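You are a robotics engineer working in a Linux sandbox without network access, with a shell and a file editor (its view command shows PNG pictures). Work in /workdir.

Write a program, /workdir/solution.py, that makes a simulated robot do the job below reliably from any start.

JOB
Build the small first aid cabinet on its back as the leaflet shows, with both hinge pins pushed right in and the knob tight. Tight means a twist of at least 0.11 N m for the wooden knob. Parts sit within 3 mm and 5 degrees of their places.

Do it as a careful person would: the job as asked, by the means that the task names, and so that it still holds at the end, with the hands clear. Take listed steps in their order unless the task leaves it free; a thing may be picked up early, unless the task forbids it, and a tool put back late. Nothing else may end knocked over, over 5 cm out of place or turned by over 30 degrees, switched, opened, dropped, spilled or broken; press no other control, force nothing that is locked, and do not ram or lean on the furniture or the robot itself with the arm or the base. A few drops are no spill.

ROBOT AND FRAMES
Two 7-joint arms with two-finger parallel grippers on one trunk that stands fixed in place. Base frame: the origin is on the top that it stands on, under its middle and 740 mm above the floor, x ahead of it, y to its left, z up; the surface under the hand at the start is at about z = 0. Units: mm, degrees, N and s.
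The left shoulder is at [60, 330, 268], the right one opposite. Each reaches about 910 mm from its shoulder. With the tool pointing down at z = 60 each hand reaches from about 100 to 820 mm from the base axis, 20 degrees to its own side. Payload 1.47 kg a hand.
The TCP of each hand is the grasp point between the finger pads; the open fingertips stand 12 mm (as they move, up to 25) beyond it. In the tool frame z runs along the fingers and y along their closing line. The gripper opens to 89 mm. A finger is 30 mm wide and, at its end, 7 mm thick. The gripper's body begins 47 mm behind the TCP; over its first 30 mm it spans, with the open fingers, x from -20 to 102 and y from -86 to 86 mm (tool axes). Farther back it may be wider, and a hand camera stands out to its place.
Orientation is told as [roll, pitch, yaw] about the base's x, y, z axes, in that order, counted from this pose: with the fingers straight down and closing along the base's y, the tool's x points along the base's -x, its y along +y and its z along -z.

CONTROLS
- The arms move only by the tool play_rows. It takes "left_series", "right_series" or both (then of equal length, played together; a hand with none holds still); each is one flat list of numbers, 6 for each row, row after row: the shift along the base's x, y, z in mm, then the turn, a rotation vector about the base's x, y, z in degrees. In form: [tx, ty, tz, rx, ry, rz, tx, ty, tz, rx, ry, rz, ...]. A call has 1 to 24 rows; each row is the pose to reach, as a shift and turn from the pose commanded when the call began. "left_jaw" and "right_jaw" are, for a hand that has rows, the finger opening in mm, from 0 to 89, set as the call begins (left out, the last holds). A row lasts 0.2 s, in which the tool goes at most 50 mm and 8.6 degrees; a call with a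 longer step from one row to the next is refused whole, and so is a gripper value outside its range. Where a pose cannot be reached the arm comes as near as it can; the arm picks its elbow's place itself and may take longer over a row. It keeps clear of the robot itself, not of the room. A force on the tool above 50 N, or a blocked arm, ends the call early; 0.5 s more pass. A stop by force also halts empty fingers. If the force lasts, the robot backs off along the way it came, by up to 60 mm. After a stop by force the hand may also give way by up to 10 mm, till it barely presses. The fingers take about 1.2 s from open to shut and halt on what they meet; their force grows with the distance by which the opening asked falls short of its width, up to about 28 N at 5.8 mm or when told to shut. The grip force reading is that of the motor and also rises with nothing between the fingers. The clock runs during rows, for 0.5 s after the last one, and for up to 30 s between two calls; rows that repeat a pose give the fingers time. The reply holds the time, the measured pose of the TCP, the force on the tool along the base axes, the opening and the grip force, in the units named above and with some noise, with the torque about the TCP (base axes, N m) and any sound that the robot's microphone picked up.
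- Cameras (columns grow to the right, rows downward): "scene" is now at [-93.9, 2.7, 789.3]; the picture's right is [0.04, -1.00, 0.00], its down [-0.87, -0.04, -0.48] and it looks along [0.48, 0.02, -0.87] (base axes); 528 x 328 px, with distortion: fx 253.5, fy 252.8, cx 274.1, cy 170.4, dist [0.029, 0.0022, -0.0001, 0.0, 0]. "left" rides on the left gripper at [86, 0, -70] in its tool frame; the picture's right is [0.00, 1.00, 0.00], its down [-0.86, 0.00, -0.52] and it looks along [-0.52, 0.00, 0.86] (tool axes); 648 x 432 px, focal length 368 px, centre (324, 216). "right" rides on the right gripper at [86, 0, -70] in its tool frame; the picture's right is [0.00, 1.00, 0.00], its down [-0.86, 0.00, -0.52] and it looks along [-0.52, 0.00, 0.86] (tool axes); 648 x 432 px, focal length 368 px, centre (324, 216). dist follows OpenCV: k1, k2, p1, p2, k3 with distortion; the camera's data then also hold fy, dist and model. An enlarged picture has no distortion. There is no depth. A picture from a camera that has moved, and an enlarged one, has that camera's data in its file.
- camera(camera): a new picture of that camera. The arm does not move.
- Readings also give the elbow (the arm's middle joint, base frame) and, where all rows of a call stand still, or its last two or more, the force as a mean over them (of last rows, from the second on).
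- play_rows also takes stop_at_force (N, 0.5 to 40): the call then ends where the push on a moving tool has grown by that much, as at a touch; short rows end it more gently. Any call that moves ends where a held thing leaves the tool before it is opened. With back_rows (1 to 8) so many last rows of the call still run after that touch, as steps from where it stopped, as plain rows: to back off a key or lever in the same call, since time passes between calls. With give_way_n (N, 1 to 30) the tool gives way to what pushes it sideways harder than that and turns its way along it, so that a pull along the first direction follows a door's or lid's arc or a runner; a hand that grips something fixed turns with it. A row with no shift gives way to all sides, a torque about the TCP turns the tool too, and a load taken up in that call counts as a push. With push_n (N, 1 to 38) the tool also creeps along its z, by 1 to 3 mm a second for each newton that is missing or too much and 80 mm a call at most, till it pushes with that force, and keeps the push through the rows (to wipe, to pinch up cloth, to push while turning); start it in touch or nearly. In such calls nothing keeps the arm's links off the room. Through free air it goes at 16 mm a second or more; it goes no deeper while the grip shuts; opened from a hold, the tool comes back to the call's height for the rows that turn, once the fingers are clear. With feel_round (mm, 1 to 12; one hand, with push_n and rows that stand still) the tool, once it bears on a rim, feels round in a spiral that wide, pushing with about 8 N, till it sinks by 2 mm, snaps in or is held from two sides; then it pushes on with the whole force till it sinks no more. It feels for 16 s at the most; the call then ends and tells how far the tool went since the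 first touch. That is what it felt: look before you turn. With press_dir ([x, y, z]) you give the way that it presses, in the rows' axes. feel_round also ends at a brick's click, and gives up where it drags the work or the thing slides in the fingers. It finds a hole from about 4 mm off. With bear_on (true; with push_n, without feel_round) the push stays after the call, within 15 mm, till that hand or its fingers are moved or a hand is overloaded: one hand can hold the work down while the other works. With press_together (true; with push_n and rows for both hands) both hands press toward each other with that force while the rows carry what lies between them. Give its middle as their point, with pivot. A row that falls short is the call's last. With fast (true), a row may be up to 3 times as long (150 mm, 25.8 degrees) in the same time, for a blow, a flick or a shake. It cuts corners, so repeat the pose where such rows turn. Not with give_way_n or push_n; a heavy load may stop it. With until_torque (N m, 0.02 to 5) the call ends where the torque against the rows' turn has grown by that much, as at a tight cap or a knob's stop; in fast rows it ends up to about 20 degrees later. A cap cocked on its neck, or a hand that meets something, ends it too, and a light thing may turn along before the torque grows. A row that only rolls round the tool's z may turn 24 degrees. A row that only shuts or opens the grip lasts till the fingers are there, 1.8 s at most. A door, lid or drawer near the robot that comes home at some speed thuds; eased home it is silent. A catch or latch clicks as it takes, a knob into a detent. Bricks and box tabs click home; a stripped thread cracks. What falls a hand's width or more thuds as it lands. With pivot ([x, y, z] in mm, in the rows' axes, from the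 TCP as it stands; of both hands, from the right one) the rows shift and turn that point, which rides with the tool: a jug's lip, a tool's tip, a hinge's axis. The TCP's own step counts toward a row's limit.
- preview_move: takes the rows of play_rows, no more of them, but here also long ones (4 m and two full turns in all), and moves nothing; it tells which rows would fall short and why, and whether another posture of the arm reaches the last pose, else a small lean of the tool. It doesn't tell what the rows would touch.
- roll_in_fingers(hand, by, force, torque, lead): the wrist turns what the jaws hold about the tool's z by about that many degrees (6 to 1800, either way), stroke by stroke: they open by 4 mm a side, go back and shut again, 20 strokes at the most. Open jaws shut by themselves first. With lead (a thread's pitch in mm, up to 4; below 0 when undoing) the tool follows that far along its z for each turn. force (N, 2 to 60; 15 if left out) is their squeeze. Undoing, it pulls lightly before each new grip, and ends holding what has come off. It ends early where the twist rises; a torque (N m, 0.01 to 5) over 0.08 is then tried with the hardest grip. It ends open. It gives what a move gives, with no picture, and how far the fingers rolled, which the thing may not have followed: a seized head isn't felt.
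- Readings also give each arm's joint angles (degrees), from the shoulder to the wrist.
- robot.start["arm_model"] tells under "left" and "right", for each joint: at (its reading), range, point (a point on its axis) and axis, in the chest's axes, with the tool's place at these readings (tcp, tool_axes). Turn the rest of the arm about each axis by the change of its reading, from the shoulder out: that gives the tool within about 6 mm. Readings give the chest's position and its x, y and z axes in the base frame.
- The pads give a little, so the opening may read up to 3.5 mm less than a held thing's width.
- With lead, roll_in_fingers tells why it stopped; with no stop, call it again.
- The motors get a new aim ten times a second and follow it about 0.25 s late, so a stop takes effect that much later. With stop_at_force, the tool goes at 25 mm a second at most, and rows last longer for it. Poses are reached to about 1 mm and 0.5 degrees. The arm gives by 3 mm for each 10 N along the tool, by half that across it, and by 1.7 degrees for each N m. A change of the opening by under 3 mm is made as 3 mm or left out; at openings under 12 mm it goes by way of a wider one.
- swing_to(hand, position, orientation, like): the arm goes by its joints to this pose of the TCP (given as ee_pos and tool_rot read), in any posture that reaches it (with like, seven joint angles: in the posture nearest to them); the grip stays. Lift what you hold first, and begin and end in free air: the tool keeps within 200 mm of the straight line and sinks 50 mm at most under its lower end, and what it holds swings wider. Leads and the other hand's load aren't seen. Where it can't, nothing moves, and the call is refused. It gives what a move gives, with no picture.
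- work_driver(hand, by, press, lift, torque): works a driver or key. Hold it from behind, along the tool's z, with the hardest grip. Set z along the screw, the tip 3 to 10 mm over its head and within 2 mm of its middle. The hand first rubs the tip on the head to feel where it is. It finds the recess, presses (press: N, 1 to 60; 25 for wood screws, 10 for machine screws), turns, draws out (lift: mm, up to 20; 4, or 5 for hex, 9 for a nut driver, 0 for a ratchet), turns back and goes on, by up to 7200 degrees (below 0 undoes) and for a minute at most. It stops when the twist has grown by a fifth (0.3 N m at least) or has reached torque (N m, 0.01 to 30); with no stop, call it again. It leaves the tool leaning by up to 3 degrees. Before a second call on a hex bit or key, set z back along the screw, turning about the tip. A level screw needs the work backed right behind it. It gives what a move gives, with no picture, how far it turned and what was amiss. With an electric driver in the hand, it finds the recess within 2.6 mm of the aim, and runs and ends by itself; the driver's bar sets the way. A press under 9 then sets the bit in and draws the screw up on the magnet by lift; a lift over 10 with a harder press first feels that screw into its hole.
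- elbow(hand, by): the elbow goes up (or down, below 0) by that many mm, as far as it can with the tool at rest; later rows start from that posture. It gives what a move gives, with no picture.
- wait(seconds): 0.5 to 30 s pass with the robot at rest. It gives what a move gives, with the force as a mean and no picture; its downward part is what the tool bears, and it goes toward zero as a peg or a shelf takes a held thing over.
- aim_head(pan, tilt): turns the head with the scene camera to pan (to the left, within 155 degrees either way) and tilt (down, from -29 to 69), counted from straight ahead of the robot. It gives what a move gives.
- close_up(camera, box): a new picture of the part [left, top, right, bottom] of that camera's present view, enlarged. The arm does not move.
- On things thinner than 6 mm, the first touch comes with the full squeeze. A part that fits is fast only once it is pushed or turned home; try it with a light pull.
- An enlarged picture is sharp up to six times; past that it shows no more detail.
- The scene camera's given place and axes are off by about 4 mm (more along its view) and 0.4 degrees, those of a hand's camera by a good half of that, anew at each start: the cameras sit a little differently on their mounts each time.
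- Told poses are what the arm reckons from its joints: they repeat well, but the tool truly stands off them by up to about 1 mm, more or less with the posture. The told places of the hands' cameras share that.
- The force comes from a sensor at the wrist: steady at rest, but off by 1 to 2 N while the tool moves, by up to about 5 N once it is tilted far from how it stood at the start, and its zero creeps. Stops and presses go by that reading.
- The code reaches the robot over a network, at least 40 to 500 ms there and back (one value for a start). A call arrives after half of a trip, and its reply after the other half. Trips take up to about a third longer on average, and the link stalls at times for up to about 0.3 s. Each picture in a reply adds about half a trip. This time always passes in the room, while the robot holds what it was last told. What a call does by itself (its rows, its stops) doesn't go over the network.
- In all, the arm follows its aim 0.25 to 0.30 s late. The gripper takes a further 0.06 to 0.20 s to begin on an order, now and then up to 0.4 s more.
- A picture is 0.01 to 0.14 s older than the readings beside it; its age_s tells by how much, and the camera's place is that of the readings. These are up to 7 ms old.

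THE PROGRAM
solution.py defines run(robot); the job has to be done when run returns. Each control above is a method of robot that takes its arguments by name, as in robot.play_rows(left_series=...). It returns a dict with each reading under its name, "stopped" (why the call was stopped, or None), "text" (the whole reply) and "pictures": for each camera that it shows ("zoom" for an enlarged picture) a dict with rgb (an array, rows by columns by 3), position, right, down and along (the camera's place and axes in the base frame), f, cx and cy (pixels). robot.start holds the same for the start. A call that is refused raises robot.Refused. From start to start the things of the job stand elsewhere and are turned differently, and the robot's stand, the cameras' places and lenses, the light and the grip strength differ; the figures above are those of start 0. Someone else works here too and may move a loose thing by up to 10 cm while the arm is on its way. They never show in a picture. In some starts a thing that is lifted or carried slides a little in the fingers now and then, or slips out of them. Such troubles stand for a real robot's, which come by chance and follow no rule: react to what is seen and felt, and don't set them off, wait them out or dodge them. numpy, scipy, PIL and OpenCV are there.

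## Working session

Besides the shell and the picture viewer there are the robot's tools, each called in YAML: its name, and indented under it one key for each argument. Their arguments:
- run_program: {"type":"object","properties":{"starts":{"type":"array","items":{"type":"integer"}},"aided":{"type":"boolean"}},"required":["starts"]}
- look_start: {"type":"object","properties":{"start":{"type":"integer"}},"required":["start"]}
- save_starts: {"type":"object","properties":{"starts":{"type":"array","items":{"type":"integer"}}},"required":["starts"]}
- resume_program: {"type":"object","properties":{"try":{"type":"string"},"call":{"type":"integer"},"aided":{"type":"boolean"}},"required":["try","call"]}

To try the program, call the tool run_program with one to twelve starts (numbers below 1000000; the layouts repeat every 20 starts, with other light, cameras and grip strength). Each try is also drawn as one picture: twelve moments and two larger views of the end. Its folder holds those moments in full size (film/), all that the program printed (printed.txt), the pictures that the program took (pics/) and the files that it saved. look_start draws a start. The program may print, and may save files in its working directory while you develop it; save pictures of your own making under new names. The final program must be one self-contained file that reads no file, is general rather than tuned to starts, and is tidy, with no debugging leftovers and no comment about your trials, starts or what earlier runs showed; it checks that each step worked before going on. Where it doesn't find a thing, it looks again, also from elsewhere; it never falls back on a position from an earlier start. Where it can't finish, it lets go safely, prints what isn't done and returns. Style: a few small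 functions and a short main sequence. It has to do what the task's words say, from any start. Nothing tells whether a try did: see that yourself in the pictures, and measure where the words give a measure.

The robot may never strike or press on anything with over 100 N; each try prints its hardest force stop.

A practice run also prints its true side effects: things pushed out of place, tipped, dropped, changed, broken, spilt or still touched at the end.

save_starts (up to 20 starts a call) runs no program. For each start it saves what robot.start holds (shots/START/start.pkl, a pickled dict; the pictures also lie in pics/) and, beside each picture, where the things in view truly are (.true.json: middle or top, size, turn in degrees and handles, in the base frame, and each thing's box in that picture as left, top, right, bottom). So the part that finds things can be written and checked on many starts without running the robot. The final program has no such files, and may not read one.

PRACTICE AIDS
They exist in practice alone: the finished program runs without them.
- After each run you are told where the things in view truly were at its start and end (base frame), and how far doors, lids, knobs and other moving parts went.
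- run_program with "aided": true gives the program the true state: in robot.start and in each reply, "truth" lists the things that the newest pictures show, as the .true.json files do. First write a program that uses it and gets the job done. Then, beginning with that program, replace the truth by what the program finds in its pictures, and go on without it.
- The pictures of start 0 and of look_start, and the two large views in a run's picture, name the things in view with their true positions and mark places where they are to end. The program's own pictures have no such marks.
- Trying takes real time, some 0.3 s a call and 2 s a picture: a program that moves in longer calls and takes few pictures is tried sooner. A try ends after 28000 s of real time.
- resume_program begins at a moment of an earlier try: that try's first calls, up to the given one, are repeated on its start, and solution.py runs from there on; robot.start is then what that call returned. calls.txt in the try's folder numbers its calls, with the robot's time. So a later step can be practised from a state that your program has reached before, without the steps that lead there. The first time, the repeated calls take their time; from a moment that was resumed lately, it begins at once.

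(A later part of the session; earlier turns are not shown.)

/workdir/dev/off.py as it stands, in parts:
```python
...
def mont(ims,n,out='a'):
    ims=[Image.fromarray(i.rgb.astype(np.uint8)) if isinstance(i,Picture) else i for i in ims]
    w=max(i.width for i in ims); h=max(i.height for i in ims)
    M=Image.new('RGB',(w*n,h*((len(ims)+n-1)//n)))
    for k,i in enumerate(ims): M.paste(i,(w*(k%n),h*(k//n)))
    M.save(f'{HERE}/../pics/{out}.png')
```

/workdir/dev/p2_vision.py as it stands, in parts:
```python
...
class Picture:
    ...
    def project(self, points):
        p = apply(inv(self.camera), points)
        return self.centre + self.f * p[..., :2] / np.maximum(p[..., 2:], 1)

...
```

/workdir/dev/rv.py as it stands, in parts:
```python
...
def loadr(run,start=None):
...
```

```bash
cd /workdir/dev; ./lg 30 19 690 720 | grep -v cand | cut -c1-170; ./lg 30 19 280 312 "SLID|slide|INHAND"; ./lg 30 19 100 135 "SLID|slide|INHAND|FIT"; python3 - <<'E'
from rv import *
P,D=loadr(30,19)
for n,p in enumerate(D['pics']):
    if 700<p['t']<760: print(n,round(p['t']),[(x['centre'],x.get('turned',x.get('yaw')),x['tilt']) for x in p['truth'] if 'divider' in x['name']])
E
```

```text
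 690.6 r n=3 goal [320.23 -458.14 314.52 0. 21. -90.] err [-0.03 -0.03 -0.03 -0.3 0.2 0.] F [0. -0.1 -0.2] M [0.04 0. 0.] w 88.5 q7 -58.9 
 690.6 PIC 78 right [320.2 -458.1 314.5 -0.3 21.2 -90.]
 690.6 >> take right divider
 695.7 r n=14 goal [340.42 -450.75 190. 0. 0. 174.84] err [-0.69 0.09 -0.4 0.1 -0.2 -0.44] F [0.1 0. -0.4] M [0.01 0. 0.01] w 88.5 q7 27.6 
 697.5 r n=4 goal [340.42 -450.75 110.01 0. 0. 174.84] err [0.67 -0.49 0.49 -0. 0.1 0.26] F [-0.1 -0.1 -0.1] M [0.01 -0.02 0.01] w 88.5 q7 29.2 
 699.5 r n=1 {'right_jaw': 19.0} goal [339.8 -450.2 110.5 0. 0.1 175.1] err [0. 0. 0. -0. -0. 0.] F [0. 0. -0.2] M [0.01 -0.01 0.01] w 18.3 q7 29.2 
 699.5 PIC 79 right [339.8 -450.2 110.5 0. 0.1 175.1]
 699.5 FIT straddle DIVIDER pic 79 moved [0.4 -0.42 0.02 -0. -0. -0.07] like 0.49 -> [320.15 -448.5 55.02 -0. -0. 174.78]
 701.5 r n=3 goal [320.15 -448.5 100.02 0. 0. 174.78] err [-0.78 0.23 -0.52 0. 0.1 -0.08] F [-0.1 -0.1 -0.2] M [0.02 -0.02 0.01] w 18.3 q7 28.8 
 704.8 r n=12 touch=6 goal [320.9 -448.8 44.5 0. 0.1 174.7] err [0.01 -0.1 0.4 0. -0. -0.] F [0. -0.2 -0.2] M [0.05 0. 0.01] w 18.3 q7 31.9 
 706.3 r n=1 {'right_jaw': 0.0} goal [320.9 -448.7 44.9 0. 0.1 174.7] err [0. 0. 0. 0. -0. -0.] F [0. -0.2 -0.3] M [0.04 0. 0.01] w 8.7 q7 31.9 
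 711.0 r n=16 touch=15 goal [320.9 -448.7 132.92 0. 0.1 174.7] err [0.66 0.46 -0.42 -0. 0. 0.] F [0. -0.1 -0.4] M [0.02 -0.01 0.] w 8.7 q7 27.5 
 711.0 PIC 80 right [320.2 -449.1 132.5 0. 0.1 174.7]
 711.0 INHAND divider 80 [0.4 0. -31.6] tilt 3
 711.0 slide divider 1.8
 717.9 r n=23 touch=4 goal [316.84 -319.15 132.69 0. 0.1 174.7] err [-0.45 -0.19 0.01 -0. 0. 0.] F [0. -0.3 -0.4] M [0.05 0. 0.] w 8.7 q7 48.1 
 717.9 PIC 81 right [317.3 -319. 132.7 0. 0.1 174.7]
 717.9 INHAND divider 81 [0.5 0.1 -30.8] tilt 3
 717.9 slide divider 2.5
 717.9 TROUBLE the divider slipped out of the fingers
 280.3 INHAND hinge side 30 [0.1 -7.1 -32.4] tilt 0
 280.3 slide hinge side -0.7
 287.2 INHAND hinge side 31 [-0.4 -6.6 -32.4] tilt 0
 287.2 slide hinge side -0.6
 291.2 INHAND hinge side 32 [0.5 -6.4 -32.7] tilt 0
 291.2 slide hinge side -0.6
 295.7 INHAND hinge side 33 [0.6 -6.7 -32.1] tilt 0
 295.7 slide hinge side -0.7
 298.5 INHAND hinge side 34 [-0.1 -7.2 -60.2] tilt 0
 298.5 SLID hinge side 40
 302.9 INHAND hinge side 35 [0.1 -6.7 -60.] tilt 0
 109.9 FIT straddle PLAIN_SIDE pic 17 moved [-0.1 0.35 0.09 0. -0.02 -0.08] like 0.98 -> [264.92 188.57 79.06 0. -0.02 -171.79]
 119.5 INHAND plain side 18 [-0. 0.4 -38.3] tilt 0
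 119.5 slide plain side -0.2
 126.3 INHAND plain side 19 [0.1 -0.2 -38.4] tilt 0
 126.3 slide plain side 0.3
 131.2 INHAND plain side 20 [0. 0.4 -38.1] tilt 0
 131.2 slide plain side 0.3
80 711 [([319.0, -449.0, 111.0], -5.0, 3)]
81 718 [([316.0, -319.0, 112.0], -5.0, 3)]
82 733 [([328.0, -271.0, 44.0], 7.0, 90)]
83 740 [([328.0, -271.0, 44.0], 7.0, 90)]
84 745 [([328.0, -271.0, 44.0], 7.0, 90)]
85 752 [([328.0, -271.0, 44.0], 7.0, 90)]
```

```bash
cd /workdir/dev; python3 - <<'E'
from rv import *
ims=[]
for s,t0 in ((0,1577),(4,1684),(1,1870)):
    P,D=loadr(30,s); k=0
    for n,p in enumerate(D['pics']):
        c=[x for x in p['truth'] if 'wooden knob' in x['name']]
        if p['t']>t0 and c and k<3:
            pic=P[n]; uv=pic.project(np.array(c[0]['centre']))
            if not (40<uv[0]<608 and 40<uv[1]<392): continue
            print(s,n,round(p['t']),c[0]['centre'],c[0].get('turned',c[0].get('yaw')),c[0]['tilt']); k+=1
            ims.append(Image.fromarray(pic.rgb.astype(np.uint8)).crop((uv[0]-60,uv[1]-50,uv[0]+60,uv[1]+50)).resize((300,250),Image.BICUBIC))
mont(ims,5)
E
./lg 30 1 1160 1903 "FIT straddle|touch=5|TROUBLE" | cut -c1-170 | tail -12
```

```text
0 151 1608 [189.0, -365.0, 17.0] -33.0 146
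0 160 1654 [189.0, -365.0, 17.0] -33.0 146
0 169 1701 [189.0, -365.0, 17.0] -33.0 146
4 196 1696 [529.0, -548.0, 15.0] 2.0 90
4 198 1706 [529.0, -548.0, 15.0] 2.0 90
4 199 1711 [529.0, -548.0, 15.0] 2.0 90
1 204 1889 [497.0, -523.0, 15.0] -88.0 0
1 205 1895 [497.0, -523.0, 15.0] -88.0 0
1 207 1915 [487.0, -589.0, 15.0] -14.0 90
 1482.9 r n=11 touch=5 goal [496.2 -522. 32.7 -0.3 0.1 -90.3] err [-0.01 -0.33 6.2 -0. 0.1 0.1] F [-0.2 0.5 0.5] M [-0.03 0.06 0.01] w 30.0 q7 -65.1 STOP11 by as much as 
 1506.4 FIT straddle KNOB pic 175 moved [-1.16 -0.38 0.01 -0. -0. -0.] like 0.98 -> [495.75 -522.08 30.04 -0. -0. 90.]
 1606.0 TROUBLE the cabinet does not show from close by
 1617.4 r n=12 touch=5 goal [496.1 -520.9 34.7 0.3 -0.2 -89.8] err [0.21 0.12 4. -0. -0. -0.] F [-0.5 0.2 0.5] M [0.01 0.04 0.01] w 30.0 q7 -65.2 STOP12 by as much as was
 1637.3 FIT straddle KNOB pic 185 moved [-0.85 0.25 0.03 -0. -0. -0.] like 0.98 -> [496.18 -521.38 30.07 -0. -0. 90.]
 1736.5 TROUBLE the cabinet does not show from close by
 1749.2 r n=11 touch=5 goal [495.4 -521.9 34. 0.4 0.2 -90.1] err [0.48 0.44 5.1 0. -0. -0.1] F [0.2 0.5 0.3] M [-0.02 0.06 0.01] w 30.0 q7 -65.3 STOP11 by as much as was 
 1766.7 FIT straddle KNOB pic 195 moved [-0.11 -0.08 0.01 -0. -0. -0.] like 0.98 -> [495.8 -522.62 30.05 -0. -0. 90.]
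 1866.1 TROUBLE the cabinet does not show from close by
 1877.4 r n=11 touch=5 goal [496.7 -522.4 33.9 0. -0.4 -90.1] err [0.04 0.3 5.1 -0. -0. 0.] F [-0.3 0.8 0.4] M [-0.06 -0.01 0.02] w 30.0 q7 -65.1 STOP11 by as much as was
 1894.6 FIT straddle KNOB pic 205 moved [-0.7 -0.87 0.02 -0. -0. -0.] like 0.98 -> [496.69 -522.63 30.03 -0. -0. 90.]
 1901.9 TROUBLE the fingers missed the knob
```

View /workdir/pics/a.png

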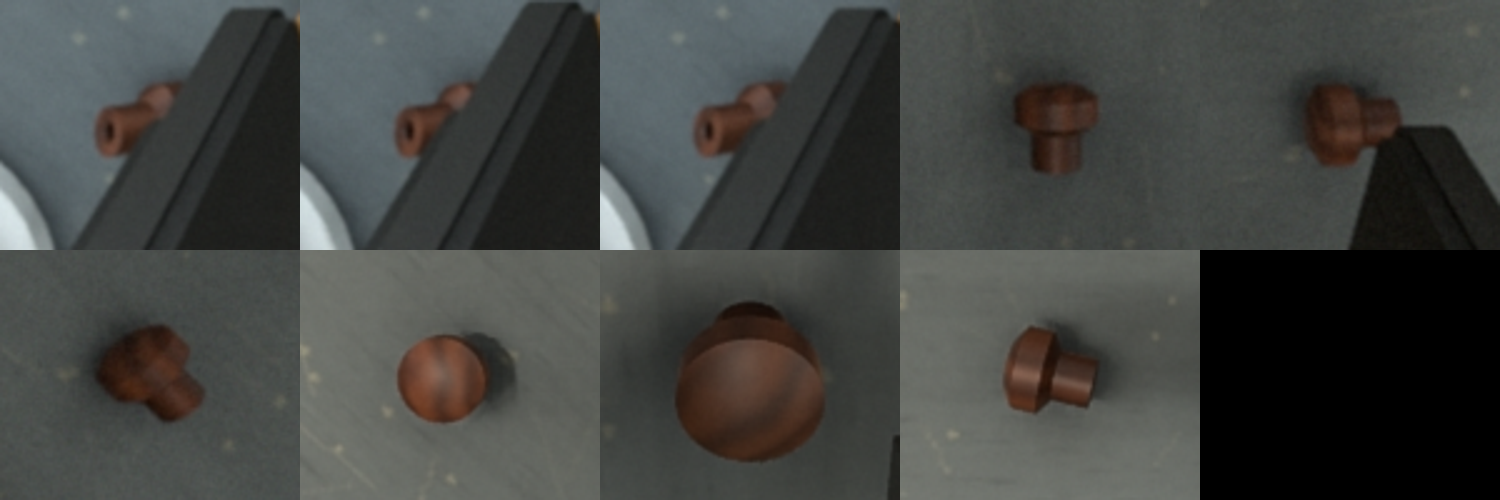

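```bash
cd /workdir/dev; cat p0_head.py; cat p1_shapes.py
```

```text
"""Builds the first aid cabinet of the leaflet, lying on its back.

Every part is found by fitting its outline to pictures of the hand cameras. A pose is a 4 x 4
matrix in mm. A part's origin is the middle of its top face, with x along its length and z up.
"""
import itertools
from dataclasses import dataclass

import cv2
import numpy as np
from scipy.spatial.transform import Rotation


class Trouble(Exception):
    """A step did not work."""


# ---------------------------------------------------------------- poses

def pose(x=0.0, y=0.0, z=0.0, yaw=0.0, pitch=0.0, roll=0.0):
    T = np.eye(4)
    T[:3, :3] = Rotation.from_euler("xyz", [roll, pitch, yaw], degrees=True).as_matrix()
    T[:3, 3] = x, y, z
    return T


def nudge(step):
    """The pose for a shift and a rotation vector in degrees."""
    T = pose(*step[:3])
    T[:3, :3] = Rotation.from_rotvec(step[3:], degrees=True).as_matrix()
    return T


def as_step(T):
    return np.r_[T[:3, 3], Rotation.from_matrix(T[:3, :3]).as_rotvec(degrees=True)]


def inv(T):
    return np.linalg.inv(T)


def apply(T, points):
    return np.asarray(points, float) @ T[:3, :3].T + T[:3, 3]


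def yaw_of(T):
    return np.degrees(np.arctan2(T[1, 0], T[0, 0]))


def wrap(angle):
    return (angle + 180) % 360 - 180


def level(T):
    return pose(*T[:3, 3], yaw_of(T))


def distance(T, point):
    """How far a pose is from a point, seen from above."""
    return np.linalg.norm(T[:2, 3] - point[:2])


def unit(v):
    return v / np.maximum(np.linalg.norm(v, axis=-1, keepdims=True), 1e-9)


# ---------------------------------------------------------------- shapes of the parts

# Weights of red, green and blue under which a material is brighter than what is around it.
PALE, RED, GREEN = (0.5, 0.5, 0), (1.5, -1.5, 0), (-0.5, 1, 0)
BRASS, STEEL, SHINY = (0, 1, -1.5), (-0.7, 0, 1), (1, 0, -0.4)


def edge(a, b, out, tint, gap=4.0):
    """Rows of [point, tangent, outward direction, tint] along a straight edge."""
    a, b = np.array(a, float), np.array(b, float)
    count = max(2, round(np.linalg.norm(b - a) / gap))
    points = a + (b - a) * ((np.arange(count) + 1) / (count + 1))[:, None]
    return np.c_[points, np.tile(np.r_[unit(b - a), out, tint], (count, 1))]


def outline(corners, z=0.0, tint=PALE, gap=4.0):
    """The rim of a level face, anticlockwise round the material."""
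    corners = np.c_[corners, np.full(len(corners), z)]
    return np.vstack([edge(a, b, np.cross(unit(b - a), (0, 0, 1)), tint, gap)
                      for a, b in zip(corners, np.roll(corners, -1, 0))])


def rectangle(length, width, x=0.0, y=0.0):
    return [(x + i * length / 2, y + j * width / 2) for i, j in ((-1, -1), (1, -1), (1, 1), (-1, 1))]


def block(length, width, top, foot, x=0.0, y=0.0):
    return [(x - length / 2, y - width / 2, foot), (x + length / 2, y + width / 2, top)]


class Shape:
    """What shows of a part (fixed edges, and contours that depend on the eye) and what it hides."""

    def __init__(self, edges, blocks, contours=()):
        self.edges = np.vstack([np.zeros((0, 12)), *edges])
        self.blocks, self.contours = np.array(blocks, float), contours

    def seen_from(self, eye):
        return np.vstack([self.edges, *(contour(eye) for contour in self.contours)])


def board(length, thick, height, cuts=(), cut_width=13, cut_depth=5, extra=()):
    """A board on edge, with grooves or notches at the given places in its +y face."""
    corners = rectangle(length, thick)
    for x in sorted(cuts, reverse=True):
        a, b, c, d = rectangle(cut_width, cut_depth, x, (thick - cut_depth) / 2)
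        corners[-1:-1] = c, b, a, d
    return Shape([outline(corners, gap=3)], [block(length, thick, 0, -height), *extra])


def turned(profile, tint, frame=np.eye(4)):
    """The contour, for any eye, of a round piece given by (radius, z) from foot to top."""
    profile = np.array(profile, float)
    normals = unit(np.diff(profile, axis=0))[:, ::-1] * (1, -1)
    angles = np.linspace(0, 2 * np.pi, 36, endpoint=False)
    radial = np.c_[np.cos(angles), np.sin(angles), 0 * angles]

    def contour(eye):
        eye = apply(inv(frame), eye)
        facing = [n[0] * (radial @ eye - r) + n[1] * (eye[2] - z) > 0 for (r, z), n in zip(profile, normals)]
        rows = []
        for i, (r, z) in enumerate(profile[1:-1]):
            n = normals[i] + normals[i + 1]
            rim = np.c_[r * radial + (0, 0, z), np.cross((0, 0, 1), radial), n[0] * radial + (0, 0, n[1]), [tint] * 36]
            rows.append(rim[facing[i] != facing[i + 1]])
        for (r, z), (r2, z2), n in zip(profile, profile[1:], normals):
            cosine = (r * n[0] - n[1] * (eye[2] - z)) / (n[0] * np.hypot(*eye[:2]) + 1e-9)
            for turn in (-1, 1) if abs(cosine) < 1 else ():
                out = pose(yaw=np.degrees(np.arctan2(eye[1], eye[0]) + turn * np.arccos(cosine)))[:3, 0]
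                rows.append(edge(r * out + (0, 0, z), r2 * out + (0, 0, z2), out, tint, gap=1.5))
        return carried(frame, np.vstack(rows))
    return contour


def bar(length, width, height, tint):
    """The contour, for any eye above it, of a square bar."""
    rim = outline(rectangle(length, width), tint=tint, gap=3)

    def contour(eye):
        rows = rim.copy()
        rows[np.sum((eye - rim[:, :3]) * rim[:, 6:9], 1) > 0, 2] -= height
        return rows
    return contour


def carried(T, rows):
    return np.c_[apply(T, rows[:, :3]), rows[:, 3:6] @ T[:3, :3].T, rows[:, 6:9] @ T[:3, :3].T, rows[:, 9:]]


END_X, SHELF_X, RAIL_X, SIDE_Y = (-126, 126), (-42, 42), (-100, -16, 68), 83
GROOVES = END_X + SHELF_X
MORTISES = [rectangle(41, 13, x, y)[::-1] for x in (-85, 85) for y in (-SIDE_Y, SIDE_Y)]

PANEL = Shape([outline(c) for c in [rectangle(280, 190), *MORTISES]], [block(280, 190, 0, -12)])
HINGE_SIDE = board(280, 12, 66, GROOVES + RAIL_X, extra=[block(18, 14, 12, -18, x, -13) for x in (-131, 131)])
PLAIN_SIDE = board(280, 12, 66, GROOVES + tuple(-x for x in RAIL_X))
END_BOARD = board(163, 12, 66)
SHELF = board(163, 12, 58, [0], 10, 4)
DIVIDER = board(79, 9, 50)
RAIL = Shape([], [block(163, 12, 0, -12)], [bar(163, 12, 12, RED)])
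CROSS = [apply(pose(yaw=yaw), (x, y, 0))[:2] for yaw in (0, 90, 180, 270) for x, y in ((33, -11), (33, 11), (11, 11))]
DOOR = Shape([outline(rectangle(280, 178)), outline(rectangle(200, 104)[::-1]), outline(CROSS, 12, GREEN),
              *(edge((x + 9 * s, -90, 2), (x + 9 * s, -97, 2), (s, 0, 0), SHINY, 1) for x in (-112.5, 112.5) for s in (-1, 1))],
             [*(block(280, 37, 0, -12, 0, y) for y in (-70.5, 70.5)), *(block(40, 178, 0, -12, x) for x in (-120, 120)),
              block(66, 22, 12, 0), block(22, 66, 12, 0),
              *(block(18, 36, 2, -12, x, -85) for x in (-112.5, 112.5))])
KNOB = Shape([], [block(21, 21, -4, -14)], [turned([(0, -14), (15, -14), (15, -4), (0, 0)], RED),
                                           turned([(0, -30), (9, -30), (9, -14)], RED)])
PIN = Shape([], [block(14, 8, 4, -4, 7.5)], [turned([(0, 0), (5, 0), (6, 1), (6, 14), (5, 15), (0, 15)], BRASS, pose(pitch=90)),
                                            turned([(0, -39), (1.2, -39), (2.5, -35), (2.5, 0)], STEEL, pose(pitch=90))])


def joined(parts):
    """One shape from (shape, pose) pairs that stand square to each other."""
    edges, blocks = [], []
    for shape, T in parts:
        edges.append(carried(T, shape.edges))
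        blocks.extend(np.sort(apply(T, shape.blocks), axis=1))
    return Shape(edges, blocks)
```

```bash
cd /workdir/dev; cat p2_vision.py
```

```text
# ---------------------------------------------------------------- seeing

class Picture:
    """A picture with its camera's pose, and the (pose, blocks) of the fingers in front of it."""

    def __init__(self, data, camera, screens=()):
        self.rgb = data["rgb"].astype(np.float32)
        self.f, self.centre = data["f"], np.array([data["cx"], data["cy"]]) - 0.5
        self.camera, self.screens = camera, list(screens)

    def project(self, points):
        p = apply(inv(self.camera), points)
        return self.centre + self.f * p[..., :2] / np.maximum(p[..., 2:], 1)

    def colours(self, uv):
        return cv2.remap(self.rgb, uv.astype(np.float32), None, cv2.INTER_LINEAR, borderMode=cv2.BORDER_REPLICATE)

    def shows(self, points, screens=()):
        """Which of the points are in the picture and behind none of the blocks."""
        uv = self.project(points)
        clear = np.all((uv > 3) & (uv < np.array(self.rgb.shape[1::-1]) - 4), axis=1)
        for T, blocks in [*self.screens, *screens]:
            eye = apply(inv(T), self.camera[:3, 3])
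            rays = apply(inv(T), points) - eye + 1e-9
            ends = (blocks - eye)[:, :, None] / rays
            enter, leave = ends.min(1).max(2), ends.max(1).min(2)
            clear &= ~np.any((enter < leave) & (leave > 0) & (enter < 1 - 1.5 / np.linalg.norm(rays, axis=1)), axis=0)
        return clear


def edges_in_view(pic, shape, T, screens):
    rows = shape.seen_from(apply(inv(T), pic.camera[:3, 3]))
    return rows[pic.shows(apply(T, rows[:, :3]), [(T, shape.blocks), *screens])]


def likeness(shape, T, pic, screens=(), pick=np.min):
    """The share of the lengthwise or of the crosswise edges, as picked, that show where the pose has them."""
    rows = edges_in_view(pic, shape, T, screens)
    if not len(rows):
        return 0.0
    across = rows[:, None, :3] + np.array([-2.1, -1.4, -0.7, 0.7, 1.4, 2.1])[:, None] * rows[:, None, 6:9]
    colours = pic.colours(pic.project(apply(T, across)))
    values = np.einsum("nsc,nc->ns", colours, rows[:, 9:])
    step = (values[:, :3].mean(1) - values[:, 3:].mean(1)) / (colours[:, :3].mean((1, 2)) + 40)
    facing = rows[:, 6:8] ** 2
    return pick(np.clip(step / 0.15, 0, 1) @ facing / (facing.sum(0) + 0.5))


def match_edges(pic, shape, T, reach, screens):
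    """For the shape's edge points in view: the point, the outward normal in the picture,
    the pixels by which the edge truly lies farther out, and its contrast."""
    rows = edges_in_view(pic, shape, T, screens)
    if not len(rows):
        return np.zeros((0, 3)), np.zeros((0, 2)), np.zeros(0), np.zeros(0)
    points = apply(T, rows[:, :3])
    uv = pic.project(points)
    along, out = (pic.project(apply(T, rows[:, :3] + rows[:, k:k + 3])) - uv for k in (3, 6))
    normal = unit(along)[:, ::-1] * (1, -1)
    normal *= np.where(np.sum(normal * out, 1) < 0, -1, 1)[:, None]
    width = np.clip(reach * pic.f / np.linalg.norm(points - pic.camera[:3, 3], axis=1), 2, 30)
    steps = np.arange(-width.max() - 4, width.max() + 4, 0.5)
    lines = uv[:, None] + steps[:, None] * normal[:, None]
    colours = sum(pic.colours(lines + k * along[:, None]) for k in (-0.8, -0.4, 0, 0.4, 0.8)) / 5
    drop, light_drop = (-cv2.GaussianBlur(np.gradient(np.einsum("nsc,nc->ns", c, rows[:, 9:]), axis=1), (0, 1), 1.2)
                        for c in (7 * colours, colours ** 2.4))
    peak = (drop[:, 1:-1] >= drop[:, :-2]) & (drop[:, 1:-1] > drop[:, 2:]) & (abs(steps[1:-1]) < width[:, None] + 0.5)
    merit = np.where(peak, drop[:, 1:-1], 0) * np.exp(-0.5 * (steps[1:-1] / width[:, None]) ** 2)
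    i, k = np.arange(len(rows)), merit.argmax(1) + 1
    contrast = np.where(merit.max(1) > 0, drop[i, k], 0)
    # A blurred edge is centred where the light, not the pixel value, falls fastest.
    k = np.clip(k, 3, len(steps) - 4)
    k += np.argmax([light_drop[i, k + j] for j in range(-2, 3)], axis=0) - 2
    before, top, after = (light_drop[i, k + j] for j in (-1, 0, 1))
    offset = steps[k] + 0.25 * np.clip((after - before) / np.maximum(2 * top - before - after, 1e-6), -1, 1)
    return points, normal, offset, contrast


def edge_slopes(pic, points, normal, frame):
    """How each edge point moves along its normal when the frame that carries it is nudged."""
    p = apply(inv(pic.camera), points)
    grad = np.c_[normal, -np.sum(normal * p[:, :2], 1) / p[:, 2]] * pic.f / p[:, 2:]
    grad = grad @ pic.camera[:3, :3].T @ frame[:3, :3]
    return np.c_[grad, np.radians(np.cross(apply(inv(frame), points), grad))]


def edge_weights(offset, contrast, slack):
    return np.clip((contrast - 5) / 25, 0, 1) / (1 + (offset / slack) ** 2) ** 2


def fit(shape, guess, pic, spread, screens=(), reach=4.0):
    """The pose near the guess that suits the picture best, and its likeness.
    spread is how far the guess may be off along and about its own axes."""
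    T, bleed = guess, 0.0
    prior = np.diag(1 / np.r_[spread, 0.1] ** 2)
    for now in np.geomspace(reach, 0.5, 9):
        points, normal, offset, contrast = match_edges(pic, shape, T, now, screens)
        scale = pic.f / np.linalg.norm(points - pic.camera[:3, 3], axis=1)
        J = np.c_[edge_slopes(pic, points, normal, T), np.ones(len(points))]
        w = edge_weights(offset - bleed, contrast, np.maximum(0.8 * now * scale, 0.8))
        step = np.linalg.solve(prior + J.T @ (J * w[:, None]),
                               J.T @ (w * (offset - bleed)) - prior @ np.r_[as_step(inv(guess) @ T), bleed])
        T, bleed = T @ nudge(step[:6]), bleed + step[6]
    return T, likeness(shape, T, pic, screens)


def search(shape, height, pic, count=8, cell=2.0, span=300):
    """Level poses at a given height where a picture shows outlines like the shape's."""
    eye, along = pic.camera[:3, 3], pic.camera[:3, 2]
    middle = eye + along * (height - eye[2]) / along[2]
    steps = np.arange(-span, span, cell)
    grid = middle + np.stack([*np.meshgrid(steps, steps), np.zeros((len(steps),) * 2)], -1)
    colours = pic.colours(pic.project(grid))
    shown = pic.shows(grid.reshape(-1, 3)).reshape(grid.shape[:2])
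    rows = shape.seen_from(np.array([0, 0, 400.0]))
    rows = rows[abs(rows[:, 2]) < 5]
    facing = unit(rows[:, 6:8]) ** 2
    weights = facing @ facing.sum(0) ** -0.7
    answers = {}
    for tint in set(map(tuple, rows[:, 9:])):
        slope = np.stack([cv2.Scharr(colours @ np.float32(tint), -1, *d) / 16 for d in ((1, 0), (0, 1))], -1)
        size = np.linalg.norm(slope, axis=-1)
        for k in range(24):
            answer = np.clip(-unit(slope) @ pose(yaw=15 * k)[:2, 0], 0, 1) ** 6 * size / (size + 20) * shown
            answers[tint, k] = np.pad(cv2.blur(answer.astype(np.float32), (2, 2)), 100)
    best, best_yaw = np.zeros((2, *shown.shape), np.float32)
    for yaw in np.arange(0, 360, np.clip(np.degrees(1.5 * cell / abs(rows[:, 0]).max()), 1.5, 15)):
        total = np.zeros_like(best)
        for row, weight in zip(carried(pose(yaw=yaw), rows), weights):
            j, i = np.round(row[:2] / cell).astype(int) + 100
            answer = answers[tuple(row[9:]), round(np.degrees(np.arctan2(row[7], row[6])) / 15) % 24]
            cv2.scaleAdd(answer[i:i + len(steps), j:j + len(steps)], weight, total, total)
        best_yaw[total > best] = yaw
        best = np.maximum(best, total)
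    peaks = np.argwhere(best == cv2.dilate(best, np.ones((13, 13))))
    return [pose(*grid[i, j], best_yaw[i, j]) for i, j in sorted(peaks, key=lambda p: -best[p[0], p[1]])[:count]]


def fit_mount(shape, guess, pics):
    """The error in the camera's pose that makes its pictures of one level shape agree, and that shape's pose."""
    T, error, told = guess, np.eye(4), [pic.camera for pic in pics]
    prior = np.diag(1 / np.array([20, 20, 0.5, 0.1, 0.1, 5, 3, 3, 3, 0.3, 0.3, 0.3]) ** 2)
    for reach in np.geomspace(8, 1, 10):
        H, g = prior.copy(), -prior @ np.r_[as_step(inv(guess) @ T), as_step(error)]
        for pic in pics:
            points, normal, offset, contrast = match_edges(pic, shape, T, reach, [])
            J = np.c_[edge_slopes(pic, points, normal, T), -edge_slopes(pic, points, normal, pic.camera)]
            w = 0.1 * edge_weights(offset, contrast, reach)
            H += J.T @ (J * w[:, None])
            g += J.T @ (w * offset)
        step = np.linalg.solve(H, g)
        T, error = T @ nudge(step[:6]), error @ nudge(step[6:])
        for pic, camera in zip(pics, told):
            pic.camera = camera @ error
    return error, T
```

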